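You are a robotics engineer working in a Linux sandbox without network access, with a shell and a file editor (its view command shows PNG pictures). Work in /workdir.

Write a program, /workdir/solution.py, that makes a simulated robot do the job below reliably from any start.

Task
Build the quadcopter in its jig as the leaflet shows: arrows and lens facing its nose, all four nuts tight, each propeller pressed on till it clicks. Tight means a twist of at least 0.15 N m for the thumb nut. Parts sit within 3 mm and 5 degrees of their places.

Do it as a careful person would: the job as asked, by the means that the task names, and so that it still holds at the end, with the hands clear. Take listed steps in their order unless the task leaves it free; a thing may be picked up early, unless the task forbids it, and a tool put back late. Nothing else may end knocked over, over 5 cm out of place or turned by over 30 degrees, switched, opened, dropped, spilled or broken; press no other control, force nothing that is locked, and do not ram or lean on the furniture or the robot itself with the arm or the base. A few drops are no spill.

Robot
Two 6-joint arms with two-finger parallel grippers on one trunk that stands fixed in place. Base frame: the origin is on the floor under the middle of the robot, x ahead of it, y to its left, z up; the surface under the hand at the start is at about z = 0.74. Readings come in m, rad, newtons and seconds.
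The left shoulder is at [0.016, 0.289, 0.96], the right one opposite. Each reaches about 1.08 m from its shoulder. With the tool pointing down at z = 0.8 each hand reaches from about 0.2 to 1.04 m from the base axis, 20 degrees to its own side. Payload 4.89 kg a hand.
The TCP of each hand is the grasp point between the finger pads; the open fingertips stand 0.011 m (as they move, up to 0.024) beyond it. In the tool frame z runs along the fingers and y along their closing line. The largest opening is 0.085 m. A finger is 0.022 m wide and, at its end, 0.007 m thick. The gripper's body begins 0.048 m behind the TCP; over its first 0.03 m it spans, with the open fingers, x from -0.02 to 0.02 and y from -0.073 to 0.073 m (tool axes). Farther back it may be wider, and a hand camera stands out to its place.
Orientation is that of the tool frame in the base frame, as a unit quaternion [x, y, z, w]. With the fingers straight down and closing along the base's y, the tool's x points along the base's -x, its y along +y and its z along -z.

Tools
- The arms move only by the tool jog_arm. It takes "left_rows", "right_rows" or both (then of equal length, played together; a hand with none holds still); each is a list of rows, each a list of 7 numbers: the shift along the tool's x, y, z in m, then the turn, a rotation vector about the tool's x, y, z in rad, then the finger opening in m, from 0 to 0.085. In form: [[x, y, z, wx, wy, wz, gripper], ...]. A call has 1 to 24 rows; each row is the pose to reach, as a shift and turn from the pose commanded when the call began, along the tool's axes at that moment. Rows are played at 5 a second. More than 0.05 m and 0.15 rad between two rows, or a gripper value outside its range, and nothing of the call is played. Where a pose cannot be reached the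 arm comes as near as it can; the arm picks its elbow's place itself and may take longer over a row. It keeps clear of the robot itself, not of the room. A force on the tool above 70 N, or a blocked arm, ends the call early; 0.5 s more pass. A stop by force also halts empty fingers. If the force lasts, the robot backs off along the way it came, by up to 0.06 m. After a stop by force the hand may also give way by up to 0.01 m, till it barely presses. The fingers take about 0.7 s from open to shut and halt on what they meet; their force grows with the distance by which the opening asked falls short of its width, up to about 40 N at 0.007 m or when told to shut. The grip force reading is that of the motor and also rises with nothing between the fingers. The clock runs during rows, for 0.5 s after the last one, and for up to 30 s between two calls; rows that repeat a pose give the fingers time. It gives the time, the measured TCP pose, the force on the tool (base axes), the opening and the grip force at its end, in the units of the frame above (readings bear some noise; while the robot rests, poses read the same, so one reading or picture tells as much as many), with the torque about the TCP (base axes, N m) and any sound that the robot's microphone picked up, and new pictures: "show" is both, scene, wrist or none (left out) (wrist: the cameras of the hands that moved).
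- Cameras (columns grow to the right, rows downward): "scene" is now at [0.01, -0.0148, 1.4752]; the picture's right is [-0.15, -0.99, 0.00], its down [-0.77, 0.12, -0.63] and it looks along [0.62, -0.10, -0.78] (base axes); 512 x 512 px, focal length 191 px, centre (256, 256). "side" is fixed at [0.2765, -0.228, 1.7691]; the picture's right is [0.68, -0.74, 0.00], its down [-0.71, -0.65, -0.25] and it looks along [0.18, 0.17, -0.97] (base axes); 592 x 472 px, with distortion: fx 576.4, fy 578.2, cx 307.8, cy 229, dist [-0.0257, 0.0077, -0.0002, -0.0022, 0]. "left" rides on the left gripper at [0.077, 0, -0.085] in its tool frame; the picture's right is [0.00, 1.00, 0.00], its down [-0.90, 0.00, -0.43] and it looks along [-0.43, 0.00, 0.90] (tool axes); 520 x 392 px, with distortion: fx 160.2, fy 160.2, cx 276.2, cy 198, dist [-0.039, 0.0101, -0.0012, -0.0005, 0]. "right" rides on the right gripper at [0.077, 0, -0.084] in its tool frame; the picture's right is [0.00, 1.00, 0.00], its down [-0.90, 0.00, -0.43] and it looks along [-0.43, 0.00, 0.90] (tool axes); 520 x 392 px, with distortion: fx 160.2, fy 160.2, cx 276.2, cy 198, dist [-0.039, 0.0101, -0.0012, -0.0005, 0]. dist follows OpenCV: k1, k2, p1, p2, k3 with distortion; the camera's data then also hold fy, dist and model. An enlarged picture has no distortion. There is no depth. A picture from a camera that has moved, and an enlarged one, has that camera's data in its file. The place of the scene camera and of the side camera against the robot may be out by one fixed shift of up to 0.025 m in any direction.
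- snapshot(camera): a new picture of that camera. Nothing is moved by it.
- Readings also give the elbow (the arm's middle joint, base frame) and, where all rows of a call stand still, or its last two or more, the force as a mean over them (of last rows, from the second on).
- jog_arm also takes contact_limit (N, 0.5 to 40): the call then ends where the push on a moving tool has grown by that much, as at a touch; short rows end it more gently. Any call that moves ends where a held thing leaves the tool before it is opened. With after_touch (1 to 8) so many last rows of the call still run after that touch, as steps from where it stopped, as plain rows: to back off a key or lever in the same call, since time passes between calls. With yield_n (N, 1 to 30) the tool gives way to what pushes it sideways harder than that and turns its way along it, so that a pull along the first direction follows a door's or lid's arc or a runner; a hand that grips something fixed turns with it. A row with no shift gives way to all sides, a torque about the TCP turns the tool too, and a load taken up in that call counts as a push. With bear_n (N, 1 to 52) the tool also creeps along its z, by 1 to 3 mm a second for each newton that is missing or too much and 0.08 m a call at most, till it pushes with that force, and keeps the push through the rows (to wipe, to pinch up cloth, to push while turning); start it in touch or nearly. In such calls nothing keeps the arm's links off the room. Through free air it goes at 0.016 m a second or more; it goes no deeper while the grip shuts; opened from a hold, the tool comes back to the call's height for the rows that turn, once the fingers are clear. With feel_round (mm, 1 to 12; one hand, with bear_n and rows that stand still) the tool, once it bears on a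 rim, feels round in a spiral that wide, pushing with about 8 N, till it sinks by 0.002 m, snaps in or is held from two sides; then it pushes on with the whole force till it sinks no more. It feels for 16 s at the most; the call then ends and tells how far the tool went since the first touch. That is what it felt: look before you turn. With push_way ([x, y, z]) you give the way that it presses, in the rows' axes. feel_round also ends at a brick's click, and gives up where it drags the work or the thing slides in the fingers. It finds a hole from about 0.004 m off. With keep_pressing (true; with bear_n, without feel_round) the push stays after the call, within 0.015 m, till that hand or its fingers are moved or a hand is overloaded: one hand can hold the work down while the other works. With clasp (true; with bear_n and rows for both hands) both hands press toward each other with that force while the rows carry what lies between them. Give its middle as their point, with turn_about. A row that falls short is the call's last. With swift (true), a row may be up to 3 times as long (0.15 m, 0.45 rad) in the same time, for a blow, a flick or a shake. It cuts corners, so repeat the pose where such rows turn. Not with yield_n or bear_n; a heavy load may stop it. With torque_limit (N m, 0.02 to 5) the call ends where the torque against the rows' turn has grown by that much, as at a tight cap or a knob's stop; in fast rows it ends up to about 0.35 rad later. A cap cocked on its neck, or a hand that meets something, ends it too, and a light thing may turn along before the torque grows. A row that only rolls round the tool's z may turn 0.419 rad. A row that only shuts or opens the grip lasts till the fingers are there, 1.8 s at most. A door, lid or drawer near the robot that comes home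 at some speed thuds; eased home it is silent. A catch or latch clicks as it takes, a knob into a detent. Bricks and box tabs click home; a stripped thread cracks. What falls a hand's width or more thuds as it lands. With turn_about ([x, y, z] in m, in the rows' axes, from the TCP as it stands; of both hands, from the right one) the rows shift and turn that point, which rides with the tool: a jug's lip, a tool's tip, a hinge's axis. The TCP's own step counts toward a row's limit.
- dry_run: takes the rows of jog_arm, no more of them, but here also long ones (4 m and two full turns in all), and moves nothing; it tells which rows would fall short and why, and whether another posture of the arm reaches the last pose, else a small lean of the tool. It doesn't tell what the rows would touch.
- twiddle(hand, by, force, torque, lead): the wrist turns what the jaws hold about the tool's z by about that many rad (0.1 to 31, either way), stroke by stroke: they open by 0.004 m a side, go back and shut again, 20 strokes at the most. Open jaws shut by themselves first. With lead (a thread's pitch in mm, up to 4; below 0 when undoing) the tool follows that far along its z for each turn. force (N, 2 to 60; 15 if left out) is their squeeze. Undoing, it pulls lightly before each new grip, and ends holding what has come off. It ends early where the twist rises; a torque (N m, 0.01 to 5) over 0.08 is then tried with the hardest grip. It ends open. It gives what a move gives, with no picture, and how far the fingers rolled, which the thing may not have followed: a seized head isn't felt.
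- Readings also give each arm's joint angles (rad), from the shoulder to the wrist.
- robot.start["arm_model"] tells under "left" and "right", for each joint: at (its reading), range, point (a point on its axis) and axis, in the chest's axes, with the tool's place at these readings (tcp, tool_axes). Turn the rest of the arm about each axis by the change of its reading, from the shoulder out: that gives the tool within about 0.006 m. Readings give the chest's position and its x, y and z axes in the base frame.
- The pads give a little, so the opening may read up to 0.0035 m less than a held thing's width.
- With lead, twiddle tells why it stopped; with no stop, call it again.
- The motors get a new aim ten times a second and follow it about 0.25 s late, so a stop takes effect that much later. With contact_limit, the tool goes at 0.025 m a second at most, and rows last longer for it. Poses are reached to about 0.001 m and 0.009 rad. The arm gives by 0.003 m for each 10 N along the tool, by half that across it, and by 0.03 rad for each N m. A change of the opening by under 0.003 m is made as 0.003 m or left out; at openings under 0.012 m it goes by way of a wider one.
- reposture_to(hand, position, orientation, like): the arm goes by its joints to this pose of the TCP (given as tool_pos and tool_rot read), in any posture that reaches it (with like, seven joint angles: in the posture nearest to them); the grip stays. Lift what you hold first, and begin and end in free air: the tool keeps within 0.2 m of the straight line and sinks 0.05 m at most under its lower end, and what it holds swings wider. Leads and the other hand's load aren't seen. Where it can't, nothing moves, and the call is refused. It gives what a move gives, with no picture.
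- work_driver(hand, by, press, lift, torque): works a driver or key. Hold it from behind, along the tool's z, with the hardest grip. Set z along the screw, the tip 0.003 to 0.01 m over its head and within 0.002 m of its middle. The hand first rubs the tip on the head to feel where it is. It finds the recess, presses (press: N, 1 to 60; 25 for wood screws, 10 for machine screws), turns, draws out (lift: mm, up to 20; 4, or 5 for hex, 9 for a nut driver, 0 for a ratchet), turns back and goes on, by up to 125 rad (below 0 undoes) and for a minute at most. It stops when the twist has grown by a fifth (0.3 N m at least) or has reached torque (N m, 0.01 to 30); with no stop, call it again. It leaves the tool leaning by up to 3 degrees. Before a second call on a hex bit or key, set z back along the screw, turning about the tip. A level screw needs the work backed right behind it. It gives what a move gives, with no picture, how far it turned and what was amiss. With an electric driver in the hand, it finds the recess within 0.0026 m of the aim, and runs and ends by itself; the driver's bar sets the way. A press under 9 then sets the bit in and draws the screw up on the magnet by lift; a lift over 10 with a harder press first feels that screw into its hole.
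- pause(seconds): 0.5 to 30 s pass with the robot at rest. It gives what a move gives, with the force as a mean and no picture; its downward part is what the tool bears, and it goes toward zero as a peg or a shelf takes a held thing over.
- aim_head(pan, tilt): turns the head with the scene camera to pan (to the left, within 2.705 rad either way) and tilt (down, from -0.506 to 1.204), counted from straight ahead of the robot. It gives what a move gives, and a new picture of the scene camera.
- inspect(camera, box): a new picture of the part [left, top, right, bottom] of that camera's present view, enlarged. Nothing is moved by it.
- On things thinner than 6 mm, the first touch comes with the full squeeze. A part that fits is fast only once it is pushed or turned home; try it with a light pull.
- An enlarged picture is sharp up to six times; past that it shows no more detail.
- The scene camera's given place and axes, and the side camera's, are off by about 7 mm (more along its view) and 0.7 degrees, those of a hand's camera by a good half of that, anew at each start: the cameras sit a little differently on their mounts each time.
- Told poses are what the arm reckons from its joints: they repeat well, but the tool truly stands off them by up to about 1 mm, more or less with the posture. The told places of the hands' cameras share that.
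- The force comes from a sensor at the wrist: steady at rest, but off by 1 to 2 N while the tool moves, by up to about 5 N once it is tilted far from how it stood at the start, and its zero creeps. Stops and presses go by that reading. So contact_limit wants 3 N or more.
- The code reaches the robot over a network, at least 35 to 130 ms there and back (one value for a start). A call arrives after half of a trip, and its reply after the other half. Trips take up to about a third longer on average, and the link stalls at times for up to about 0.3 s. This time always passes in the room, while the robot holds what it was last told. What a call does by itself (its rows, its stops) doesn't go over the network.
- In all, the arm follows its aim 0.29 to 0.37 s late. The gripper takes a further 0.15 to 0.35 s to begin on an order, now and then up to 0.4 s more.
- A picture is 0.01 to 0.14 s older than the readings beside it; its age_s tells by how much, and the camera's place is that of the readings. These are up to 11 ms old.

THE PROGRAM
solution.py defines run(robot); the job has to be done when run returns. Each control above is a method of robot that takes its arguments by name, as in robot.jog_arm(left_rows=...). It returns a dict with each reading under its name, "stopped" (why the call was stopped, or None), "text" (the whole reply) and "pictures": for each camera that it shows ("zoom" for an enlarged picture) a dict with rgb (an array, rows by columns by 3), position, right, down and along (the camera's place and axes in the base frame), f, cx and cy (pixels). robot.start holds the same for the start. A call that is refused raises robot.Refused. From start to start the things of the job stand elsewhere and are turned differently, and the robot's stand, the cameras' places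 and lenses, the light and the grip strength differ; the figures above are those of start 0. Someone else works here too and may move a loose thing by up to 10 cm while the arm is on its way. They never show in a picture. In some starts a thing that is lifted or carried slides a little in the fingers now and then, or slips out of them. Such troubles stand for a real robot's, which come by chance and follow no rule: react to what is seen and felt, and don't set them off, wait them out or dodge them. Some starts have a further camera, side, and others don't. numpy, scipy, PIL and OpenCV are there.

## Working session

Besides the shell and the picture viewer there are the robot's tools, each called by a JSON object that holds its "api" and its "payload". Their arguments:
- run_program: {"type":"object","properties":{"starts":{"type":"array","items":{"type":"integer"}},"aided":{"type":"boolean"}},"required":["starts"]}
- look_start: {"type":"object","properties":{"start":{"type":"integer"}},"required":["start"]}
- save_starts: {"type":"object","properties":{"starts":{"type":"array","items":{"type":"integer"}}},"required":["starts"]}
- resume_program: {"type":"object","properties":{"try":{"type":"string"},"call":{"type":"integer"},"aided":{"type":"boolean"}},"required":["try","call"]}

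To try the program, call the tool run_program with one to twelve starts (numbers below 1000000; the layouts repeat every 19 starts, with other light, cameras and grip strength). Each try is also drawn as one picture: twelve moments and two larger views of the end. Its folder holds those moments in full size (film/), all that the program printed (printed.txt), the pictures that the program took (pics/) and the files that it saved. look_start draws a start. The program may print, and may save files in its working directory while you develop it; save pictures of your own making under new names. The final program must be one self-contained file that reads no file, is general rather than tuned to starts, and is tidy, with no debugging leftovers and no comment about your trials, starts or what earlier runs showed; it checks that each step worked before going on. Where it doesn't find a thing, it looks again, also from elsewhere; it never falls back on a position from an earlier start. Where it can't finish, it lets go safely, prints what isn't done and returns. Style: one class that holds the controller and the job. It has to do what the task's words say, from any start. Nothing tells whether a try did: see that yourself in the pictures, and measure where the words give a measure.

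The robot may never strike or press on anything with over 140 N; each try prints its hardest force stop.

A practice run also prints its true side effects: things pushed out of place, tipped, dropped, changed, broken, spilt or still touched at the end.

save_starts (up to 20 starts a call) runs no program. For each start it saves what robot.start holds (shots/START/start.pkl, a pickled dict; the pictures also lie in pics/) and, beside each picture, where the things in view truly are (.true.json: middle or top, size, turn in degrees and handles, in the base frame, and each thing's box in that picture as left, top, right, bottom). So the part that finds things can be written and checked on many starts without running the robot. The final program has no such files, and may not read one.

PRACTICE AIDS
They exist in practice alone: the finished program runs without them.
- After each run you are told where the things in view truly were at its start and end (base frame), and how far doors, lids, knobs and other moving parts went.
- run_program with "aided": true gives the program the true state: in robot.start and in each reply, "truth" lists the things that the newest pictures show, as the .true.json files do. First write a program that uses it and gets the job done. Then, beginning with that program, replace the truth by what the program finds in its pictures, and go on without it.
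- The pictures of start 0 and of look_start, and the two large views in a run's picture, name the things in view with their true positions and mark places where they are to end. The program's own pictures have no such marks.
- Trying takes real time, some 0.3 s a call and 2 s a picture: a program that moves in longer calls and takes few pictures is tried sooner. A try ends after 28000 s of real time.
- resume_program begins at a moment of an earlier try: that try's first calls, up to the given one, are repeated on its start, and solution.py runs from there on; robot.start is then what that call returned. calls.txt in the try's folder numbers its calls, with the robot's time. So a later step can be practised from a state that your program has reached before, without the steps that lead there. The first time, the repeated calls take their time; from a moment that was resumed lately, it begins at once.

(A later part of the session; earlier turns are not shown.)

```bash
cd /workdir && cat src/b_vision.py
```

```text
# ---------------------------------------------------------------- pictures

class View:
    """An undistorted picture with the pose of its camera (x right, y down, z along)."""

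    def __init__(self, picture, mount=None, cast=(0, 0)):
        axes = np.stack([picture["right"], picture["down"], picture["along"]], 1)
        self.told = Pose(picture["position"], Rotation.from_matrix(axes).as_matrix())
        self.camera = self.told @ (mount or Pose())
        self.f = float(picture["f"])
        self.centre = np.array([picture["cx"], picture["cy"]], float) - 0.5
        self.rgb = np.asarray(picture["rgb"])
        self.size = np.array(self.rgb.shape[1::-1])
        self.tone = cv2.GaussianBlur(np.sqrt(self.rgb.astype(np.float32) / 255), (0, 0), 0.9)
        self.cast = np.asarray(cast)
        self.blockers = []
        self.behind_hand = np.zeros(self.size[::-1], bool)

    @cached_property
    def colours(self):
        """Each pixel's colour, allowing for shade, glare and overexposure."""
        tint = chroma(self.rgb) - self.cast
        cell = np.clip(tint * 100 + 200.5, 0, 399).astype(int)
        colours = COLOUR_TABLE[cell[..., 0], cell[..., 1]]
        light = 255 * self.tone ** 2
        red, green, blue = light.transpose(2, 0, 1)
        peak, redness = light.max(2), tint[..., 0]
        shade = peak / np.median(peak)
        glossy = (red > 243) | (red > 200) & (redness + 0.8 * tint[..., 1] > 0.05)
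        colours[(colours == GREY) & (shade > 0.72)] = PALE
        colours[(colours == WOOD) & (shade < 0.45)] = BLACK
        colours[(colours == WOOD) & glossy & (redness > 0.245)] = ORANGE
        colours[np.isin(colours, (LIME, GREEN)) & (red > 235)] = YELLOW
        colours[(colours == PALE) & (peak > 230)] = WHITE
        colours[(green > 195) & (np.abs(red - green) < 14) & (blue > 0.76 * green)] = WHITE
        colours[(peak < 32) & (redness < 0.4)] = BLACK
        colours[self.behind_hand] = KNOWN
        return colours

    def pixels(self, points):
        local = (np.asarray(points) - self.camera.p) @ self.camera.R
        return self.f * local[..., :2] / np.maximum(local[..., 2:], 1e-3) + self.centre

    def rays(self, pixels):
        flat = (np.asarray(pixels, float) - self.centre) / self.f
        return unit(np.concatenate([flat, np.ones_like(flat[..., :1])], -1) @ self.camera.R.T)

    def on_level(self, pixels, height):
        rays = self.rays(pixels)
        return self.camera.p + rays * ((height - self.camera.p[2]) / rays[..., 2:])

    def depth(self, points):
        return (points - self.camera.p) @ self.camera.R[:, 2]

    def scale(self, point):
        """Pixels to a metre at that point."""
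        return self.f / max(self.depth(point), 0.05)

    def inside(self, pixels, margin=0):
        return np.all((pixels >= margin) & (pixels <= self.size - 1 - margin), -1)

    def shows(self, point, radius):
        """Whether a disc round a point lies in the picture and clear of the hand."""
        pixels = self.pixels(point + np.c_[circle(radius, sides=8), np.zeros(8)])
        u, v = np.round(pixels).astype(int).T
        return bool(self.inside(pixels).all() and not self.behind_hand[v, u].any())

    def blocked(self, points):
        covered = np.zeros(len(points), bool)
        for model, pose in self.blockers:
            back = pose.inv()
            covered |= model.hidden(back(points), back(self.camera.p))
        return covered

    def silhouette(self, solids, pose, margin=0.0):
        mask = np.zeros(self.size[::-1], np.uint8)
        for solid in solids:
            corners = np.clip(self.pixels(pose(solid.corners)), -5000, 5000)
            cv2.fillConvexPoly(mask, cv2.convexHull(np.round(corners).astype(np.int32)), 1)
        if margin:
            mask = cv2.dilate(mask, disc(margin * self.scale(pose.p)))
        return mask > 0

    def ring(self, solids, pose, inner, outer):
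        return self.silhouette(solids, pose, outer) & ~self.silhouette(solids, pose, inner)

    def explain(self, model, pose, margin=1.5 * MM):
        """Takes the pixels that show a known thing out of the search for others."""
        if not self.inside(self.pixels(pose(model.centre)), -model.radius * self.scale(pose.p)):
            return
        for paint in {solid.paint for solid in model.solids}:
            mask = self.silhouette([s for s in model.solids if s.paint == paint], pose, margin)
            agrees = EVIDENCE[paint] > -1
            agrees[[MAT, WOOD]], agrees[[GREY, PALE, BLACK]] = False, True
            self.colours[mask & agrees[self.colours]] = KNOWN

    def block(self, model, pose, depth=np.inf):
        """Takes a thing out of the picture, or those of its solids that lie wholly before a depth."""
        mask = self.silhouette([s for s in model.bodies if 0.005 < self.depth(pose(s.corners)).max() < depth], pose, MM)
        if mask.any():
            self.blockers.append((model, pose))
            self.colours[mask] = KNOWN

    def blobs(self, colours, height):
        """Middle and area of each patch of these colours, taken to lie at that height."""
        scale = self.scale(self.on_level(self.size / 2, height))
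        mask = cv2.morphologyEx(np.isin(self.colours, colours).astype(np.uint8), cv2.MORPH_OPEN, disc(MM * scale))
        mask = cv2.morphologyEx(mask, cv2.MORPH_CLOSE, disc(MM * scale))
        _, _, stats, middles = cv2.connectedComponentsWithStats(mask)
        places = self.on_level(middles[1:], height)
        return [(p, area / self.scale(p) ** 2) for p, area in zip(places, stats[1:, cv2.CC_STAT_AREA])]


# ---------------------------------------------------------------- fitting by colour

class ColourMatch:
    """Rates many poses of a model at once by the picture's colours under its surface."""

    def __init__(self, view, model):
        self.view, self.skin = view, model.skin
        maps = [cv2.GaussianBlur(EVIDENCE_TABLE[paint][view.colours], (0, 0), 1.5) for paint in self.skin.paints]
        self.maps = np.pad(maps, [(0, 0), (1, 1), (1, 1)])

    def __call__(self, centres, turns):
        """For each pose, the area that agrees less the area that does not, and the whole area shown."""
        skin, view = self.skin, self.view
        toward = unit(np.einsum("hji,hj->hi", turns, view.camera.p - centres)).astype(np.float32)
        weights = np.maximum(toward @ skin.normals.T, 0) * skin.shows[np.argmax(toward @ skin.directions.T, 1)]
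        local = (view.camera.R.T @ turns).astype(np.float32) @ skin.points.T
        local += ((centres - view.camera.p) @ view.camera.R)[..., None].astype(np.float32)
        zoom = np.float32(view.f) / local[:, 2]
        u, v = (np.clip(local[:, k] * zoom + np.float32(view.centre[k] + 1.5), 0, view.size[k] + 1).astype(np.int32)
                for k in (0, 1))
        return skin.area * (weights * self.maps[skin.paint, v, u]).sum(1), skin.area * weights.sum(1)


def search_poses(model, views, guess, turns, floor=None, axial=False):
    """Evolves poses round a guess of the model's middle. Returns the best distinct ones.

    With floor (a height) the model is kept resting on it, as one picture gives no depth.
    """
    matches = [ColourMatch(view, model) for view in views]
    random = np.random.default_rng(0)
    offsets = (model.corners - model.centre)[::3].T
    eye = views[0].camera.p
    depths = np.array([0.0] if floor is not None else [-0.014, -0.007, 0, 0.007, 0.014])
    centres = np.repeat(guess + depths[:, None] * unit(guess - eye), len(turns), 0)
    turns = np.tile(turns, (len(depths), 1, 1))
    reach = max(4 * MM, model.radius / 5)
    for keep, brood, share in [(40, 16, 1.0), (24, 24, 0.7), (12, 40, 0.45), (8, 48, 0.3), (6, 48, 0.18),
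                               (5, 48, 0.1), (5, 48, 0.05), (4, 1, 0.0)]:
        if floor is not None:
            heights = floor - (turns[:, 2] @ offsets).min(1)
            centres = eye + (centres - eye) * ((heights - eye[2]) / (centres[:, 2] - eye[2]))[:, None]
        scores = sum(match(centres, turns)[0] for match in matches)
        best = []
        while len(best) < keep and np.isfinite(scores.max()):
            best.append(np.argmax(scores))
            products = (turns * turns[best[-1]]).sum(1)
            scores[(products[:, 2] if axial else (products.sum(1) - 1) / 2) > 0.9] = -np.inf
        steps = share * random.normal(size=(len(best), brood, 6)) * random.integers(0, 2, (len(best), brood, 6))
        steps[:, 0] = 0
        steps = steps.reshape(-1, 6)
        centres = np.repeat(centres[best], brood, 0) + reach * steps[:, :3]
        turns = turn(0.25 * steps[:, 3:]) @ np.repeat(turns[best], brood, 0)
    return [Pose(centre - R @ model.centre, R) for centre, R in zip(centres, turns)]


def colour_fit(model, pose, views, cap=np.inf):
    """The share of the model's outline that has its colours, less that of its surroundings.

    Telling marks count several times over, but no more than cap.
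    """
    points, normals, paints, _ = model.fine_points
    own = EVIDENCE[model.solids[0].paint] >= 1
    shares = []
    for view in views:
        eye = pose.inv()(view.camera.p)
        weights, pixels = normals @ unit(eye - model.centre), view.pixels(pose(points))
        seen = np.flatnonzero((weights > 0) & view.inside(pixels))
        seen = seen[~model.hidden(points[seen] + 0.1 * MM * normals[seen], eye)]
        u, v = np.round(pixels[seen]).astype(int).T
        counts = weights[seen] * (view.colours[v, u] != KNOWN)
        votes = np.minimum(EVIDENCE_TABLE[paints[seen], view.colours[v, u]], cap)
        agreed = counts @ votes / max(counts.sum(), 0.6 * weights[seen].sum(), 1)
        ring = view.ring(model.bodies, pose, 1.5 * MM, 4 * MM)
        shares.append(agreed - own[view.colours[ring]].sum() / max(ring.sum(), 1))
    return float(np.mean(shares))


# ---------------------------------------------------------------- fitting by edges

class EdgeSearch:
    """The strength of the picture's edges across each visible edge sample of a model."""

    def __init__(self, view, model, pose, spread):
        index = model.visible(pose.inv()(view.camera.p))
        points = pose(model.points[index])
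        keep = view.inside(view.pixels(points), 3) & ~view.blocked(points)
        index, self.points = index[keep], points[keep]
        self.count = len(index)
        if not self.count:
            return
        pixels = view.pixels(self.points)
        along = unit(view.pixels(self.points + 1e-4 * model.tangents[index] @ pose.R.T) - pixels)
        across = along[:, ::-1] * [1, -1]
        self.gain = np.stack([np.einsum("ij,ij->i", view.pixels(self.points + 1e-5 * e) - pixels, across)
                              for e in (X, Y, Z)], 1) / 1e-5
        self.spread = max(spread * view.scale(pose.p), 0.8)
        half = int(np.ceil(2.5 * self.spread)) + 3
        steps = np.arange(-half, half + 1)
        line = pixels[:, None] + steps[None, :, None] * across[:, None]
        profile = sum(sample(view.tone, line + k * along[:, None]) for k in (-1.5, 0, 1.5)) / 3
        slope = np.linalg.norm(profile[:, 2:] - profile[:, :-2], axis=2)
        before, here, after = slope[:, :-2], slope[:, 1:-1], slope[:, 2:]
        bulge = np.maximum(2 * here - before - after, 1e-6)
        self.offsets = steps[2:-2] + np.clip((after - before) / (2 * bulge), -0.5, 0.5)
        noise = max(0.012, 1.5 * float(np.median(slope)))
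        self.peaks = np.where((here >= before) & (here > after), here ** 2 / (here ** 2 + (2 * noise) ** 2), 0)
        self.pull = self.peaks * np.sqrt(here)

    def match(self, expected):
        """The likeliest edge near each expected offset: its offset and its weight."""
        near = np.exp(-0.5 * ((self.offsets - expected[:, None]) / self.spread) ** 2)
        best = np.arange(self.count), np.argmax(self.pull * near, 1)
        return self.offsets[best], self.peaks[best] * near[best]

    def jacobian(self, origin):
        return np.c_[self.gain, np.cross(self.points - origin, self.gain)]


def solve_edges(terms, stiffness, away):
    """The step that lays (search, jacobian) pairs on their edges, and the share of edges met."""
    step = np.zeros(len(away))
    for _ in range(4):
        A, b, met = stiffness.copy(), -stiffness @ away, 0.0
        for search, J in terms:
            offset, weight = search.match(J @ step)
            A += J.T @ (J * weight[:, None]) / 4
            b += J.T @ (offset * weight) / 4
            met += weight.sum()
        step = np.linalg.solve(A, b)
    return step, met / max(1, sum(search.count for search, _ in terms))


def leeway(shift, twist, axes=np.eye(3), pivot=np.zeros(3)):
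    """The stiffness of a prior pose, from its leeway along and about three axes through a pivot."""
    moves = np.block([[axes.T, axes.T @ np.cross(pivot, np.eye(3))], [np.zeros((3, 3)), axes.T]])
    return moves.T @ np.diag(1 / np.r_[np.ones(3) * shift, np.ones(3) * twist] ** 2) @ moves


def fit_edges(model, prior, views, spreads, stiffness, start=None):
    """Slides a model onto the pictures' edges, looking ever less far (mm) for them."""
    pose, support = start or prior, 0.0
    for spread in spreads:
        searches = [EdgeSearch(view, model, pose, spread * MM) for view in views]
        step, support = solve_edges([(s, s.jacobian(pose.p)) for s in searches if s.count],
                                    stiffness, prior.step_to(pose))
        pose = pose.nudged(step)
    return pose, support


def fit_mount(model, pose, views):
    """Finds how a hand camera sits on its mount from pictures of one level thing."""
    mount, support = Pose(), 0.0
    stiffness = np.diag(1 / np.array([0.01] * 3 + [0.002, 0.002, 0.05] + [0.004] * 3 + [0.008] * 3) ** 2)
    for spread in (6, 5, 4, 3, 2, 1.5, 1, 0.6, 0.4, 0.3, 0.2):
        terms = []
        for view in views:
            view.camera = view.told @ mount
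            search = EdgeSearch(view, model, pose, spread * MM)
            if search.count:
                moved = -search.jacobian(view.camera.p)
                terms.append((search, np.c_[search.jacobian(pose.p), moved[:, :3] @ view.told.R,
                                            moved[:, 3:] @ view.told.R]))
        away = np.r_[0, 0, 0, np.cross(Z, pose.R[:, 2]), Pose().step_to(mount)]
        step, support = solve_edges(terms, stiffness, away)
        pose, mount = pose.nudged(step[:6]), mount.nudged(step[6:])
    return mount, pose, support
```

```bash
cd /workdir && cat src/c_kit.py
```

```text
# ---------------------------------------------------------------- the kit

CORNERS = [(1, 1), (1, -1), (-1, -1), (-1, 1)]
OVERTURNED = Pose(R=turn(X * np.pi))
MAT_SIZE, MAT_THICKNESS, MAT_BELOW_FRAME = np.array([0.310, 0.700]), 14 * MM, 13.5 * MM
MOTOR = 91.7    # mm along an arm, from its hole


def frame_model():
    solids = [Solid(oblong(91.9, 91.9, corner=3), -3, 0, "grey", edges="t"),
              Solid(arrow(25.4, 32.9, 40.7, 5, 13.3), 0, 0, "white"),
              Solid(oblong(14.7, 15.7, -42, corner=0.8), 0, 7.6, "amber", edges="t"),
              Solid(oblong(22.2, 30, 55.05), 0, 8, "grey", edges="t"),
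              Solid(oblong(18.6, 26.4, 55.05), 8, 8, "grey")]
    for quarter in (upright(yaw=yaw) for yaw in around(4)):
        solids += [Solid(circle(2.5, 27, 27, 16), 0, 42.3, "steel", place=quarter, edges="s"),
                   Solid(circle(1.5, 27, 27, 16), 43.3, 43.3, "steel", place=quarter),
                   Solid(circle(1.5, 15.25, 15.25, 12), 0, 21, "steel", place=quarter, edges="s")]
    return Model(solids, 1.5)


def jig_model():
    """The rests for the motors, and the stops that hold the frame."""
    return Model([Solid(outline, -13.5, top, "grey", place=upright(yaw=yaw), edges="t") for yaw in around(4)
                  for outline, top in ((circle(11, 91.95, 91.95), -0.2), (oblong(3.8, 9.9, 48.4, 24), -0.6),
                                       (oblong(3.8, 9.9, 48.4, -24), -0.6))], 1.5)


def peg_model():
    """The empty pegs on the mat."""
    places = [(112, 186), (112, 228), (112, 270), (112, 312), (-85, 0), (-128, -45), (-128, 0), (-128, 45)]
    return Model([Solid(circle(2.5, x, y, 12), -13.5, -5.5, "grey") for x, y in places])


def arm_model():
    return Model([Solid(oblong(88, 16, 36, corner=1.5), 0, 6, "grey", edges="tb"),
                  Solid(circle(3.1, sides=16), 6, 6, "hole"),
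                  Solid(circle(15, MOTOR), 0, 6, "grey", edges="sb"),
                  Solid(circle(12, MOTOR), 6, 11.3, "steel", edges=""),
                  Solid(circle(14, MOTOR), 11.3, 23.6, "steel"),
                  Solid(circle(14, MOTOR), 23.6, 25.6, "steel", top=circle(11.9, MOTOR), edges=""),
                  Solid(circle(2.5, MOTOR, 0, 16), 25.6, 32, "steel", edges="sb"),
                  Solid(circle(1.5, MOTOR, 0, 12), 33, 33, "steel"),
                  Solid(oblong(9, 16.3, 49.8), 0, 7.8, "white", edges="t")], 1.5)


def board_model(width, block, height, paint):
    k = block / 22
    solids = [Solid(oblong(width, width, corner=2.5), 7.1, 8.7, paint),
              Solid(oblong(block - 0.4, block - 0.4, corner=0.5), 8.7, height, paint, edges="t"),
              Solid(arrow(-8.95 * k, -0.1, 8.95 * k, 5.85 * k, 15.3 * k), height, height, "white")]
    for sx, sy in CORNERS:
        solids += [Solid(circle(1.9, 15.25 * sx, 15.25 * sy, 12), 8.7, 8.7, "hole"),
                   Solid(circle(3.2, 15.25 * sx, 15.25 * sy, 12), 0, 7.1, "leg", edges="sb")]
    return Model(solids)


def camera_model():
    forward = Pose([0, 0, 17 * MM], turn(Y * np.pi / 2))
    return Model([Solid(oblong(17.6, 23.6, corner=1.4), 0.35, 25.65, "yellow"),
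                  Solid(circle(7), 8.9, 17.9, "lens", top=circle(6.5), place=forward)])


def sleeve_model():
    return Model([Solid(circle(6.5), 0.2, 24.8, "red"), Solid(circle(2.9), 24.8, 24.8, "hole"),
                  Solid(circle(2.9), -0.2, -0.2, "hole", place=OVERTURNED)])


def plate_model():
    return Model([Solid(oblong(72, 72, corner=6), 0, 3.1, "grey", edges="t"),
                  Solid(oblong(17.85, 17.85, corner=1), 3.1, 11, "cream", edges="tb"),
                  Solid(oblong(12.9, 12.9), 11, 11, "cream"),
                  Solid(oblong(72, 72, corner=6), 0, 0, "grey", place=OVERTURNED)]
                 + [Solid(circle(2.9, 27 * sx, 27 * sy, 16), z, z, "hole", place=side)
                    for sx, sy in CORNERS for z, side in ((3.1, Pose()), (0, OVERTURNED))])


def nut_model():
    return Model([Solid(circle(9.6), 4, 14, "brass"), Solid(circle(6.4), 0, 4, "brass", edges="sb"),
                  Solid(circle(2.75), 14, 14, "hole"), Solid(circle(2.75), 0, 0, "hole", place=OVERTURNED)])


def propeller_model(paint, sense):
    root = [(7, -4.3), (15, -7.1), (23, -8.6), (32, -7.1), (44, -4.4), (44, 8.1), (32, 8.2), (15, 6.8), (7, 4.3)]
    end = [(44, -4.2), (72, -2.4), (75.5, 0.8), (72, 4.6), (58, 7), (44, 8.1)]
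    pitched = Pose([0, 0, 3.3 * MM], turn(X * 0.315 * sense))
    return Model([Solid(circle(7.5), 0, 12, paint, edges="s"),
                  Solid(circle(7.5), 12, 16, paint, top=circle(6.1), edges="ts"),
                  Solid(circle(2.5), 0, 0, "hole", place=OVERTURNED)]
                 + [Solid(np.array(piece)[::sense] * [1, sense], -0.15, 0.15, paint, place=upright(yaw=yaw) @ pitched,
                          edges="tb") for yaw in around(2) for piece in (root, end)], 2)


@dataclass
class Grip:
    """Two opposite faces that the pads can take: in mm, in the part's frame."""
    axis: np.ndarray
    width: float
    low: tuple
    high: tuple
    bite: float = 0.5   # how far the fingertips have to reach past a point to hold it

    @property
    def patch(self):
        """Points midway between the faces, spread over the box from low to high."""
        return np.unique(list(itertools.product(*np.linspace(self.low, self.high, 9).T)), axis=0) * MM


@dataclass(eq=False)
class Kind:
    """A sort of part and how it is handled."""
    name: str
    model: Model
    colours: tuple      # by which it is first spotted
    grips: list         # the first serves for fitting it
    tips: list          # where the fingertips may stand for fitting, best first (mm)
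    headings: int       # how many ways round the hand may hold it for fitting
    symmetry: int       # how many ways round it may sit; 0 for any
    rests: list         # the sides that it may have up, each with the turns left to do from there
    guises: list = ()   # moves after which it looks much the same
    slack: float = 0.0  # the tilt from which it falls upright when it is let go

    def resting_side(self, pose):
        """The side that is nearest to being up in that pose, and the turns left to do from there."""
        if not self.symmetry and abs(pose.R[2, 2]) < 0.7:
            return unit(pose.R[2] * [1, 1, 0]), 1
        return max(self.rests, key=lambda rest: pose.R[2] @ rest[0])

    def turn_between(self, a, b):
        """The angle between two poses, as far as it shows on such a part."""
        if self.symmetry:
            return min(np.linalg.norm(a.step_to(b @ upright(yaw=yaw))[3:]) for yaw in around(self.symmetry))
        angle = angle_between(a.R[:, 2], b.R[:, 2])
        return min(angle, np.pi - angle) if self is SLEEVE else angle

    @cached_property
    def first_turns(self):
        """Orientations from which a search sets out: each way of resting, and a spread of others."""
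        yaws = around(24 if self.model.radius < 0.04 else 48)
        resting = [turn(Z * yaw) @ turn(swing(up, Z)) for up, _ in self.rests for yaw in yaws]
        return np.concatenate([resting, Rotation.random(500, 0).as_matrix()])

    @cached_property
    def area(self):
        """The area of its outline, as seen from somewhere above."""
        skin = self.model.skin
        return skin.area * np.mean(np.sum(np.maximum(skin.directions @ skin.normals.T, 0) * skin.shows, 1)[:12])


def turns_about(height, *vectors):
    return [Pose().turned(vector, Z * height * MM) for vector in vectors]


def square_grips(width, z0, z1):
    half = width / 2
    return [Grip(Y, width, (-half, 0, z0), (half, 0, z1)), Grip(X, width, (0, -half, z0), (0, half, z1))]


def board(name, width, block, height, paint, colour):
    return Kind(name, board_model(width, block, height, paint), (colour,),
                square_grips(block, 9, height) + square_grips(width, 7.9, 7.9), [(0, 0, 9.5), (0, 0, 11)], 4, 1,
                FLAT, turns_about(0, *np.outer(around(4)[1:], Z)), 1.36)


def propeller(name, paint, colour, sense):
    return Kind(name, propeller_model(paint, sense), (colour,),
                [Grip(Y, 15, (0, 0, 0), (0, 0, 12)), Grip(Z, 16, (-4, -4, 8), (4, 4, 8))], [(0, 0, 1.5)], 2, 2,
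                FLAT, turns_about(3.3, X * np.pi), 1.3)


FLAT = [(Z, 0), (-Z, 2)]
BARE_FRAME, PEGS = frame_model(), peg_model()
FRAME = Kind("frame in its jig", joined([(BARE_FRAME, Pose()), (jig_model(), Pose())]), NEUTRAL, [], [], 0, 1, FLAT[:1])
ARM = Kind("motor arm", arm_model(), NEUTRAL,
           [Grip(Y, 16, (37, 0, 0), (59, 0, 6)), Grip(X, 28, (MOTOR, 0, 11.5), (MOTOR, 0, 23.5))],
           [(48, 0, -5), (48, 0, -1), (48, 0, 1.2), (26, 0, 1.2)], 2, 1, FLAT + [(Y, 1), (-Y, 1)], slack=0.65)
ESC = board("speed controller", 41, 22, 15, "green", GREEN)
CONTROLLER = board("flight controller", 38, 20, 17, "blue", BLUE)
CAMERA = Kind("camera", camera_model(), (YELLOW,),
              [Grip(Y, 24, (-8, 0, 1), (8, 0, 25)), Grip(X, 27, (4.5, -5, 12), (4.5, 5, 22)),
               Grip(Z, 26, (-8, -11, 13), (8, 11, 13))],
              [(0, 0, 12)], 2, 1, FLAT + [(X, 1), (-X, 1), (Y, 1), (-Y, 1), (turn(-Y * 0.85) @ Z, 1)],
              [a @ b for a in turns_about(13, 0 * Z, Z * np.pi) for b in turns_about(13, *np.outer(around(4), X))][1:])
SLEEVE = Kind("sleeve", sleeve_model(), (RED,),
              [Grip(Y, 13, (0, 0, 1), (0, 0, 24), 2.5), Grip(Z, 25, (-4, -4, 12.5), (4, 4, 12.5))],
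              [(0, 0, 14), (0, 0, 17)], 24, 0, [(Z, 0), (-Z, 0), (X, 1), (-X, 1)])
PLATE = Kind("top plate", plate_model(), NEUTRAL, square_grips(18, 3.5, 11) + square_grips(72, 1.5, 1.5),
             [(0, 0, 3.9), (0, 0, 5.5)], 4, 4, FLAT, slack=1.36)
NUT = Kind("thumb nut", nut_model(), (YELLOW, WHITE),
           [Grip(Y, 19.4, (0, 0, 4.5), (0, 0, 13.5), 2), Grip(Z, 14, (-4, -4, 7), (4, 4, 7))],
           [(0, 0, 4)], 24, 0, FLAT + [(X, 1), (-X, 1)], turns_about(9, X * np.pi))
GREEN_PROPELLER = propeller("green propeller", "lime", LIME, -1)
ORANGE_PROPELLER = propeller("orange propeller", "orange", ORANGE, 1)
PROPELLERS = (GREEN_PROPELLER, ORANGE_PROPELLER)
RACKED, RACK_HEIGHT = (ARM, PLATE, *PROPELLERS), 8.5 * MM


@dataclass(eq=False)
class Seat:
    """A place in the quadcopter. Heights are in mm above the frame's top."""
    name: str
    kind: Kind
    x: float
    y: float
    height: float       # of the part when it is home
    entry: float        # where it meets its post, pin or cradle
    rest: float         # where it comes to rest before it is screwed or pressed home
    yaw: float = 0.0
    carrier: "Seat" = None
    fast: bool = False  # whether its nut has come tight, or its propeller has clicked
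    pose: Pose = None   # as measured once the part is there, from the frame

    @property
    def inside(self):
        """The height under which the part has found its way in."""
        return max(self.entry - 6, (self.entry + self.rest) / 2)

    def pose_at(self, height):
        return upright(np.array([self.x, self.y, height]) * MM, self.yaw)

    def carries(self, pose):
        """Whether a nut or propeller in that pose is on its post or shaft."""
        x, y, height = pose.p / MM
        return (self.rest > self.height and np.hypot(x - self.x, y - self.y) < 3
                and self.height - 4 < height < self.entry - 1 and pose.R[2, 2] > 0.98)

    def holds(self, pose, share=1.0):
        """Whether a part in that pose is home and fast, within a share of the leeway allowed."""
        if self.rest > self.height and not self.fast:
            return False
        if self.carrier:
            return self.carries(pose)
        home, centre = self.pose_at(self.height), self.kind.model.centre
        return (np.linalg.norm(pose(centre) - home(centre)) < share * 2.6 * MM
                and self.kind.turn_between(pose, home) < share * np.radians(4.5))


def leaflet_steps():
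    """All seats, in the order of the leaflet."""
    names = ["front left", "front right", "rear right", "rear left"]
    posts = [(name, 27 * sx, 27 * sy, np.arctan2(sy, sx)) for name, (sx, sy) in zip(names, CORNERS)]
    arms = [Seat(f"{name} arm", ARM, x, y, 0, 43.3, 0, yaw) for name, x, y, yaw in posts]
    return (arms
            + [Seat("speed controller", ESC, 0, 0, 0, 23, 0), Seat("flight controller", CONTROLLER, 0, 0, 8.7, 23, 8.7),
               Seat("camera", CAMERA, 55, 0, 0, 8, 0)]
            + [Seat(f"{name} sleeve", SLEEVE, x, y, 6, 43.3, 6) for name, x, y, _ in posts]
            + [Seat("top plate", PLATE, 0, 0, 31, 43.3, 31)]
            + [Seat(f"{name} nut", NUT, x, y, 34, 43.3, 38.2) for name, x, y, _ in posts]
            + [Seat(f"{name} propeller", kind, 91.85 * np.sign(x), 91.85 * np.sign(y), 25.6, 33, 30.6, yaw, arm)
               for (name, x, y, yaw), kind, arm in zip(posts, PROPELLERS * 2, arms)])


@dataclass(eq=False)
class Part:
    kind: Kind
    pose: Pose
    colour: float = 1.0     # how well the pictures' colours
    support: float = 1.0    # and edges agree with it
    lead: float = 1.0       # by how much it beats the best other orientation
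    tries: int = 0

    @property
    def merit(self):
        return self.colour + self.support

    @property
    def likely(self):
        return bool(self.colour > 0.42 and self.support > 0.15 and self.merit > 0.8)

    @property
    def middle(self):
        return self.pose(self.kind.model.centre)

    def overlaps(self, other):
        least = max(0.011, 0.35 * self.kind.model.radius * (self.kind is other.kind))
        return np.linalg.norm(self.middle - other.middle) < least


def locate(kind, views, guess, ground, floors, known=()):
    """The part of that kind, above the ground, that best explains the pictures round a guess of its middle.

    It is sought resting at each height in floors (None: at any height), and in the known poses.
    """
    model, stereo, found = kind.model, len(views) > 1, []

    def refine(poses):
        colours = [colour_fit(model, pose, views) for pose in poses]
        least = max(colours + [colour for _, colour, _, _ in found]) - 0.35
        for pose in (pose for pose, colour in zip(poses, colours) if colour > least):
            up, turns_left = kind.resting_side(pose)
            level = pose.turned(swing(pose.R @ up, Z), pose(model.centre))
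            for_resting = 0.15 if stereo or turns_left else 0.27
            for start, twist, bonus in [(pose, 0.08, 0), (level, [0.002, 0.002, 0.05], for_resting)]:
                if angle_between(start.R @ up, pose.R @ up) < 0.45:
                    fitted, support = fit_edges(model, start, views, (1.5, 1, 0.6, 0.4),
                                                leeway([2 * MM, 2 * MM, 2 * MM if stereo else 0.5 * MM], twist))
                    colour = colour_fit(model, fitted, views)
                    sunk = np.clip((ground - fitted(model.corners)[:, 2].min()) / MM - 2, 0, 4)
                    found.append((colour + support + bonus - 0.15 * sunk, colour, support, fitted))
        return max(found, key=lambda entry: entry[0])

    pose = refine([*known, *(pose for floor in floors for pose in
                             search_poses(model, views, guess, kind.first_turns, floor, axial=not kind.symmetry))])[3]
    score, colour, support, pose = refine([pose @ guise for guise in kind.guises])
    rivals = [rival for rival, _, _, other in found if kind.turn_between(pose, other) > 0.6]
    if kind is SLEEVE and pose.R[2, 2] < 0:
        pose = pose.turned(pose.R[:, 0] * np.pi, pose(model.centre))
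    if not kind.symmetry:
        pose = Pose(pose.p, turn(swing(Z, pose.R[:, 2])))
    return Part(kind, pose, colour, support, lead=score - max(rivals, default=0))
```

```bash
cd /workdir && cat src/d_bench.py
```

```text
# ---------------------------------------------------------------- the hand and the bench

MAX_TILT = np.radians(56)


def reach(opening):
    """How far the fingertips stand beyond the TCP at an opening, both in mm."""
    return np.interp(opening, [0, 12, 25, 40, 60, 85], [23.2, 23.7, 23.7, 22.3, 18.8, 11])


@cache
def hand_model(opening):
    """The fingers in the tool frame, at an opening in whole mm."""
    tip, half = reach(opening), opening / 2
    solids = []
    for side in (1, -1):
        solids += [Solid(oblong(22, 7, 0, side * (half + 3.5)), tip - 38, tip, "grey"),
                   Solid(oblong(15, 7, 0, side * (half + 10.5)), tip - 41, tip - 6, "grey"),
                   Solid(oblong(32, 34, 0, side * (half + 18)), -48, tip - 39, "grey")]
    return Model(solids, 3)


def palm_points():
    palm = Model([Solid(oblong(44, 154), -90, -46, "grey"), Solid(oblong(50, 60, -34), -130, -75, "grey"),
                  Solid(oblong(84, 60, 61), -130, -77, "grey"), Solid(circle(46, sides=12), -290, -92, "grey")], 10)
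    return np.concatenate([palm.points, palm.scatter(250)[0]])


PALM = palm_points()
SIGHT = np.concatenate([np.linspace([77, 0, -85], [14, y, -4], 20) for y in (-10, 0, 10)]).astype(np.float32) * MM


def hull(opening):
    return np.concatenate([hand_model(round(opening / MM)).points, PALM]).astype(np.float32)


class Bench:
    """A map of the bench round the jig in cells of 1 mm: the mat, the leaflet and whatever else was seen."""

    SHAPE = np.array([950, 1300])

    def __init__(self, frame):
        self.origin = frame.p[:2] - [0.4, 0.65]
        self.mat_level = frame.p[2] - MAT_BELOW_FRAME
        self.table_level = self.mat_level - MAT_THICKNESS
        self.seen = np.zeros(self.SHAPE, bool)
        self.colours = np.full(self.SHAPE, KNOWN, np.uint8)
        outline = self.cells(frame(np.c_[oblong(*MAT_SIZE), np.zeros(4)]))[:, ::-1].copy()
        self.mat = cv2.fillConvexPoly(np.zeros(self.SHAPE, np.uint8), outline, 1) > 0
        self.ground = np.where(self.mat, self.mat_level, self.table_level).astype(np.float32)
        self.leaflet = np.zeros(self.SHAPE, np.float32)

    def cells(self, points):
        return np.clip((np.asarray(points)[..., :2] - self.origin) / MM, 0, self.SHAPE - 1).astype(np.int32)

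    def levels(self, point, radius):
        """The heights of the bench round a point, lowest first."""
        cells = self.cells(circle(radius, *point[:2], sides=8))
        return np.unique(self.ground[cells[:, 0], cells[:, 1]]).tolist()

    def record(self, view):
        """Notes what a picture from above shows, except where the hand hides the bench."""
        span = self.cells(view.on_level(np.array([(0, 0), (0, 1), (1, 0), (1, 1)]) * view.size, self.table_level))
        window = tuple(slice(a, b + 1) for a, b in zip(span.min(0), span.max(0)))
        ground = np.stack(np.mgrid[window], -1) * MM + self.origin
        pixels = view.pixels(np.dstack([ground, self.ground[window]]))
        u, v = np.moveaxis(np.clip(np.round(pixels), 0, view.size - 1).astype(int), -1, 0)
        fresh = view.inside(pixels) & ~view.behind_hand[v, u]
        self.colours[window][fresh] = view.colours[v, u][fresh]
        self.seen[window] |= fresh

    def outline_leaflet(self):
        """Large pale things behind the mat are taken as walls that lean back from their foot."""
        pale = np.isin(self.colours, (GREY, PALE, WHITE)) & ~np.maximum.accumulate(self.mat[::-1].any(1))[::-1, None]
        pale = cv2.morphologyEx(pale.astype(np.uint8), cv2.MORPH_OPEN, disc(3))
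        _, labels, stats, _ = cv2.connectedComponentsWithStats(pale)
        large = np.flatnonzero(stats[1:, cv2.CC_STAT_AREA] > 600) + 1
        depth = np.cumsum(np.maximum.accumulate(np.isin(labels, large), 0), 0)
        self.leaflet = np.float32((depth > 0) * (self.table_level + np.minimum(0.01 + 2 * MM * depth, 0.27)))

    def draw(self, things):
        """The heights of known things, given as (model, pose)."""
        tops = np.zeros(self.SHAPE, np.float32)
        solids = [pose(solid.corners) for model, pose in things for solid in model.solids]
        for corners in sorted(solids, key=lambda corners: corners[:, 2].max()):
            cv2.fillConvexPoly(tops, cv2.convexHull(self.cells(corners)[:, ::-1].copy()), float(corners[:, 2].max()))
        return tops


class Obstacles:
    """The bench with given things on it, as heights that the hand has to stay above."""

    MARGINS, COSTS = (1, 2, 5, 12), np.array([100, 5, 1.5, 0.4, 8])

    def __init__(self, bench, things):
        self.bench, ground = bench, bench.ground
        solid = np.maximum.reduce([ground, bench.leaflet, bench.draw(things)])
        strange = cv2.morphologyEx((~np.isin(bench.colours, (MAT, WOOD, KNOWN))).astype(np.uint8), cv2.MORPH_OPEN,
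                                   np.ones((4, 4), np.uint8))
        guessed = np.where(bench.seen, strange * (ground + np.where(bench.mat, 0.018, 0.04)), ground + 0.08)
        self.maps = np.stack([cv2.dilate(solid, disc(margin)) for margin in self.MARGINS]
                             + [cv2.dilate(guessed.astype(np.float32), disc(2))], -1)
        self.maps[..., 2:4] += np.where(self.maps[..., 2:4] > bench.mat_level + 0.02, np.float32([0.002, 0.008]), 0)

    def cost(self, poses, points):
        """For each pose of a body of points, how near it comes to things: 100 or more is a collision."""
        costs = []
        for first in range(0, len(poses), 300):
            R = np.array([pose.R for pose in poses[first:first + 300]], np.float32)
            p = np.array([pose.p for pose in poses[first:first + 300]], np.float32)
            world = points @ R.transpose(0, 2, 1) + p[:, None]
            cells = self.bench.cells(world)
            touch = self.maps[cells[..., 0], cells[..., 1]] > world[..., 2:] - 0.4 * MM
            costs.append(touch.any(1) @ self.COSTS)
        return np.concatenate(costs) if costs else np.zeros(0)

    def dropped(self, model, pose):
        """Where a thing first meets something if it falls straight down."""
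        points = pose(model.points)
        cells = self.bench.cells(points)
        return pose.shifted(Z * np.max(self.maps[cells[:, 0], cells[:, 1], 0] - points[:, 2]))

    def free_sites(self, radius, near, reserved):
        """Roomy places for a part of that radius with their costs, best first, none on the reserved things."""
        bench = self.bench
        free = (self.maps[..., [0, 4]].max(-1) < bench.ground + 0.002) & (bench.draw(reserved) == 0)
        room = cv2.distanceTransform(free.astype(np.uint8), cv2.DIST_L2, 5)[::4, ::4] * MM - min(radius, 0.03)
        places = np.dstack([np.stack(np.mgrid[:bench.SHAPE[0]:4, :bench.SHAPE[1]:4], -1) * MM + bench.origin,
                            bench.ground[::4, ::4]])
        off_mat = cv2.distanceTransform((~bench.mat).astype(np.uint8), cv2.DIST_L2, 5)[::4, ::4] * MM
        merit = np.minimum(room, 0.032) - 0.04 * np.linalg.norm(places - near, axis=-1) - 0.2 * off_mat
        merit[(room < 0.004) | (off_mat > 0.12) | (np.linalg.norm(places - near, axis=-1) < 0.03)] = -np.inf
        sites = []
        while len(sites) < 12 and np.isfinite(merit.max()):
            best = np.unravel_index(np.argmax(merit), merit.shape)
            sites.append((places[best], 150 * (0.032 - merit[best])))
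            merit[np.linalg.norm(places - places[best], axis=-1) < 0.04] = -np.inf
        return sites


# ---------------------------------------------------------------- grasps

@dataclass
class Plan:
    cost: float
    grip: Grip
    opening: float
    grasp: Pose         # of the tool, from the part
    pick: Pose          # of the tool
    target: Pose        # of the part
    fits: bool          # whether the part goes to its seat, or to a better place on the mat

    def __lt__(self, other):
        return self.cost < other.cost


def split_turn(R):
    """A tool's orientation as its heading about the vertical and its tilt away from straight down."""
    tilt = swing(-Z, R[:, 2])
    return Pose(R=turn(-tilt) @ R @ DOWN).yaw, tilt


@dataclass(eq=False)
class Hand:
    """What is known of one arm and its camera."""
    name: str
    side: int                   # 1 for the left, -1 for the right
    shoulder: np.ndarray
    lens: View                  # its camera's whole picture
    eye: Pose                   # of its camera as told, from the tool
    aim: Pose                   # as last commanded
    opening: float
    mount: Pose = field(default_factory=Pose)   # of its camera as measured, from eye
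    cast: tuple = (0, 0)        # its camera's colour cast
    frame: Pose = None          # the quadcopter's frame as this arm reckons it
    load: "Load" = None
    missteps: list = field(default_factory=list)    # tool poses at which something went wrong

    def bearing(self, point):
        """The hand's heading at that point when its last joint is in the middle of its range."""
        dx, dy = point[:2] - self.shoulder[:2]
        return np.arctan2(dy, dx) + self.side * np.arcsin(min(1, 0.134 / np.hypot(dx, dy)))

    def heading(self, tool):
        """The tool's heading, counted so that the last joint need not pass its end between two of them."""
        return self.bearing(tool.p) + wrap(split_turn(tool.R)[0] - self.bearing(tool.p))

    def cramp(self, tool):
        """By how much the wrist comes too near to the shoulder or the trunk for the arm to fold."""
        wrist = tool.backed(0.243).p
        least = np.interp(wrist[2], [1.01, 1.12], [0.29, 0.23])
        return max(0, least - np.linalg.norm(wrist[:2] - self.shoulder[:2])) + 0.15 * max(0, 0.24 - wrist[0])

    def line(self, start, goal, step=0.045):
        """Poses one row apart that lead from start to goal."""
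        heading, tilt = self.heading(start), split_turn(start.R)[1]
        shift, roll, lean = goal.p - start.p, self.heading(goal) - heading, split_turn(goal.R)[1] - tilt
        count = int(np.ceil(max(np.linalg.norm(shift) / step, (abs(roll) + np.linalg.norm(lean)) / 0.13) - 1e-6))
        return [Pose(start.p + share * shift, turn(tilt + share * lean) @ turn(Z * (heading + share * roll)) @ DOWN)
                for share in np.arange(1, count + 1) / max(count, 1)]

    def viewpoint(self, point, distance, lean, heading):
        """The tool's pose from which the camera sees the point from that far, and that far off the vertical."""
        camera = upright(point, heading)(distance * np.array([-np.sin(lean), 0, np.cos(lean)]))
        return pointing_down(camera, heading) @ Pose(-self.eye.p)


@dataclass
class Load:
    part: Part
    plan: Plan
    held: Pose          # of the part, from the tool
    seen: Pose = None   # of the part, from the camera


def eased(up, along, limit):
    """The side nearest to up that a held part can have on top with the tool leaning by limit at most, and its miss."""
    askew = max(0, angle_between(along, -up) - limit)
    return turn(unit(swing(up, -along)) * askew) @ up, askew


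def turning_grasps(part):
    """Tilted grasps of a part as it lies, each with a cost and a side that it can then be set down to have up."""
    kind, spins = part.kind, [0.0]
    if not kind.symmetry:
        up = part.pose.R[2]
        spins = around(12)[:6] if abs(up[2]) > 0.99 else np.arctan2(up[1], up[0]) + np.array([0, -0.25, 0.25])
    across, deep = np.meshgrid(np.arange(-12, 12.5) * MM, np.arange(-4, 18, 0.5) * MM, indexing="ij")
    for spin, grip in itertools.product(spins, kind.grips):
        spun, middle = upright(yaw=spin), grip.patch.mean(0)
        sky = (part.pose @ spun).R[2]
        if abs(sky @ grip.axis) > 0.75:
            continue
        corners, points = kind.model.corners - middle, kind.model.scatter(600)[0] - middle
        beyond = np.abs(points @ grip.axis) / MM - grip.width / 2
        fingers = hand_model(round(grip.width + 9)).corners - Z * reach(grip.width) * MM
        down = unit(-sky + (sky @ grip.axis) * grip.axis)
        for along in (turn(grip.axis * pitch) @ down for pitch in np.radians(np.arange(-55, 56, 5))):
            R = np.stack([np.cross(grip.axis, along), grip.axis, along], 1)
            tips = across[..., None] * R[:, 0] + deep[..., None] * along
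            x, _, z = ((grip.patch - middle) @ R).T
            cover = np.mean((np.abs(x - across[..., None]) < 9.5 * MM) & (z < deep[..., None] - grip.bite * MM), -1)
            x, _, z = (points @ R).T
            in_the_way = z + np.where((beyond > 0.5) & (beyond < 19), -MM, 0.055)
            deepest = np.where(np.abs(x - across[:, :1]) < np.where(beyond > 0.5, 0.013, 0.024), in_the_way, 1).min(1)

            def room(up, tips=tips, fingers=fingers @ R.T, corners=corners):
                return (tips @ up + (fingers @ up).min() - (corners @ up).min()) / MM

            usable = (cover > min(0.3, 0.6 * cover.max())) & (deep < deepest[:, None]) & (room(sky) > 0.9)
            for (rest, turns_left), limit in itertools.product(kind.rests, np.radians([55, 50, 40])):
                up, askew = eased(rest, along, limit)
                if askew > (not turns_left or kind is ARM) * kind.slack + 1e-6 or (askew < 1e-6 and limit < 0.9):
                    continue
                drop = np.maximum(0, 1.2 - room(up))
                costs = 6 * (1 - np.minimum(cover, 0.9)) + 1.2 * drop + np.hypot(100 * across, 20 * deep)
                costs = np.where(usable & (drop < 4 + 10 * kind.slack), costs, np.inf)
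                evasive = (room(sky) > 15.5, across > 6.5 * MM, across < -6.5 * MM)
                choices = [costs, costs - np.minimum(room(sky), 5)] + [np.where(way, costs, np.inf) for way in evasive]
                for k in {np.argmin(some) for some in choices if np.isfinite(some.min())}:
                    cost = costs.flat[k] + 20 * turns_left + 12 * askew + 2 * angle_between(along, -up) ** 2
                    at_tips = spun @ Pose(middle + tips.reshape(-1, 3)[k], R)
                    for yaw in around(2):
                        grasp = at_tips @ upright(-Z * reach(grip.width) * MM, yaw)
                        yield cost, grip, grasp, spun.R @ up, drop.flat[k] * MM


class Planner:
    """Chooses where one hand takes a part and where it puts it."""

    def __init__(self, obstacles, hand):
        self.obstacles, self.hand, self.heading = obstacles, hand, hand.heading

    def cost(self, tools, opening):
        """For each tool pose: nearness to things, a hidden view of the fingers, awkwardness and past setbacks."""
        costs = self.obstacles.cost(tools, hull(opening)) + 8 * (self.obstacles.cost(tools, SIGHT) >= 100)
        for k in np.flatnonzero(costs < 100):
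            tool = tools[k]
            costs[k] += 6 * sum(np.linalg.norm(tool.p - other.p) < 0.012 and np.sum(tool.R * other.R) > 2.9
                                for other in self.hand.missteps)
            roll, tilt = abs(self.heading(tool) - self.hand.bearing(tool.p)), angle_between(tool.R[:, 2], -Z)
            costs[k] += 0.15 * roll ** 2 + 2 * tilt ** 2 + 400 * self.hand.cramp(tool)
            costs[k] += 100 * (roll > 2.95 - 0.3 * tilt or tilt > MAX_TILT)
        return costs

    def openings(self, grip):
        return [((grip.width + 9) * MM, 0.0), ((grip.width + 5) * MM, 2.0)]

    def to_seat(self, part, target):
        """Ways to take the part straight to its seat."""
        kind, plans = part.kind, []
        grip = kind.grips[0]
        for rank, tip in enumerate(kind.tips):
            grasps = [pointing_down((np.array(tip) + Z * reach(grip.width)) * MM, yaw) for yaw in around(kind.headings)]
            targets = [target @ upright(yaw=yaw) for yaw in around(kind.symmetry or kind.headings)]
            picks = [part.pose @ grasp for grasp in grasps]
            for opening, tightness in self.openings(grip):
                for grasp, pick, pick_cost in zip(grasps, picks, self.cost(picks, opening)):
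                    if pick_cost >= 100:
                        continue
                    places = [target @ grasp for target in targets]
                    rolls = np.abs([self.heading(place) - self.heading(pick) for place in places])
                    costs = self.cost(places, opening) + 0.1 * rolls
                    if costs.min() < 100:
                        cost = pick_cost + tightness + 1.5 * rank + min(costs.min(), 3)
                        plans.append(Plan(cost, grip, opening, grasp, pick, targets[np.argmin(costs)], True))
        return plans

    def pinches(self, part):
        """Tool poses and openings that straddle a small part anyhow: shutting the fingers turns it square to them."""
        if part.kind.model.radius > 0.025:
            return []
        corners, opening = part.pose(part.kind.model.corners), 2 * part.kind.model.radius + 0.003
        tools, penalties, offsets = [], [], np.arange(-12, 13, 3) * MM
        for yaw, pitch, offset, rise in itertools.product(around(24), (0, -0.4, 0.4), offsets, (2, 6)):
            tips = np.r_[part.middle[:2], corners[:, 2].min() + (rise + 11 * abs(pitch)) * MM]
            tools.append(pointing_down(tips, yaw) @ Pose(X * offset, turn(Y * pitch)) @ Pose(-Z * reach(20) * MM))
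            penalties.append(600 * abs(offset) + 0.5 * rise + 4 * abs(pitch))
        costs = self.cost(tools, opening)
        return [(tools[k], opening) for k in np.argsort(costs + penalties)[:12] if costs[k] < 100]

    def set_down(self, kind, grasp, opening, up, drop, sites, heading):
        """The cost and the part's pose for the best way to let it go with that side up, so far over a site."""
        resting = Pose(R=turn(swing(up, Z)))
        resting.p = -np.r_[resting(kind.model.centre)[:2], resting(kind.model.corners)[:, 2].min() - drop]
        targets = [upright(site, yaw) @ resting for site, _ in sites for yaw in around(16)]
        tools = [target @ grasp for target in targets]
        costs = self.cost(tools, opening) + self.obstacles.cost([t.shifted(Z * MM) for t in targets], kind.model.points)
        costs += np.repeat([cost for _, cost in sites], 16)
        costs += [0.2 * abs(self.heading(tool) - heading) for tool in tools]
        if abs(up[2]) < 0.1:
            ahead = [pointing_down(t(kind.model.centre), np.arctan2(-t.R[1, 2], -t.R[0, 2]))
                     @ Pose(R=turn(-Y * 0.85)) @ Pose(-Z * 0.028) for t in targets]
            costs += 2 * np.minimum(self.cost(ahead, opening), 15)
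        return (costs.min(), targets[np.argmin(costs)]) if targets else (np.inf, None)

    def to_bench(self, part, sites):
        """Ways to move the part to a free place, as near to upright as one move gets it. A few of each sort."""
        options, picks = list(turning_grasps(part)), []
        for grip in part.kind.grips:
            own = [option for option in options if option[1] is grip]
            for opening, tightness in self.openings(grip):
                costs = self.cost([part.pose @ option[2] for option in own], opening)
                picks += [(cost + extra + tightness, opening, *rest)
                          for (cost, *rest), extra in zip(own, costs) if extra < 100]
        plans, tried = [], []
        for cost, opening, grip, grasp, up, drop in sorted(picks, key=lambda pick: pick[0]):
            pick = part.pose @ grasp
            if len(plans) >= 10 or len(tried) >= 40:
                break
            if any(up @ other > 0.97 and np.linalg.norm(pick.step_to(like)[3:]) < (0.6 if found else 0.05)
                   for other, like, found in tried):
                continue
            extra, target = self.set_down(part.kind, grasp, opening, up, drop, sites, self.heading(pick))
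            tried.append((up, pick, extra < 100))
            if extra < 100:
                plans.append(Plan(cost + min(extra, 12) + 10, grip, opening, grasp, pick, target, False))
        return plans
```

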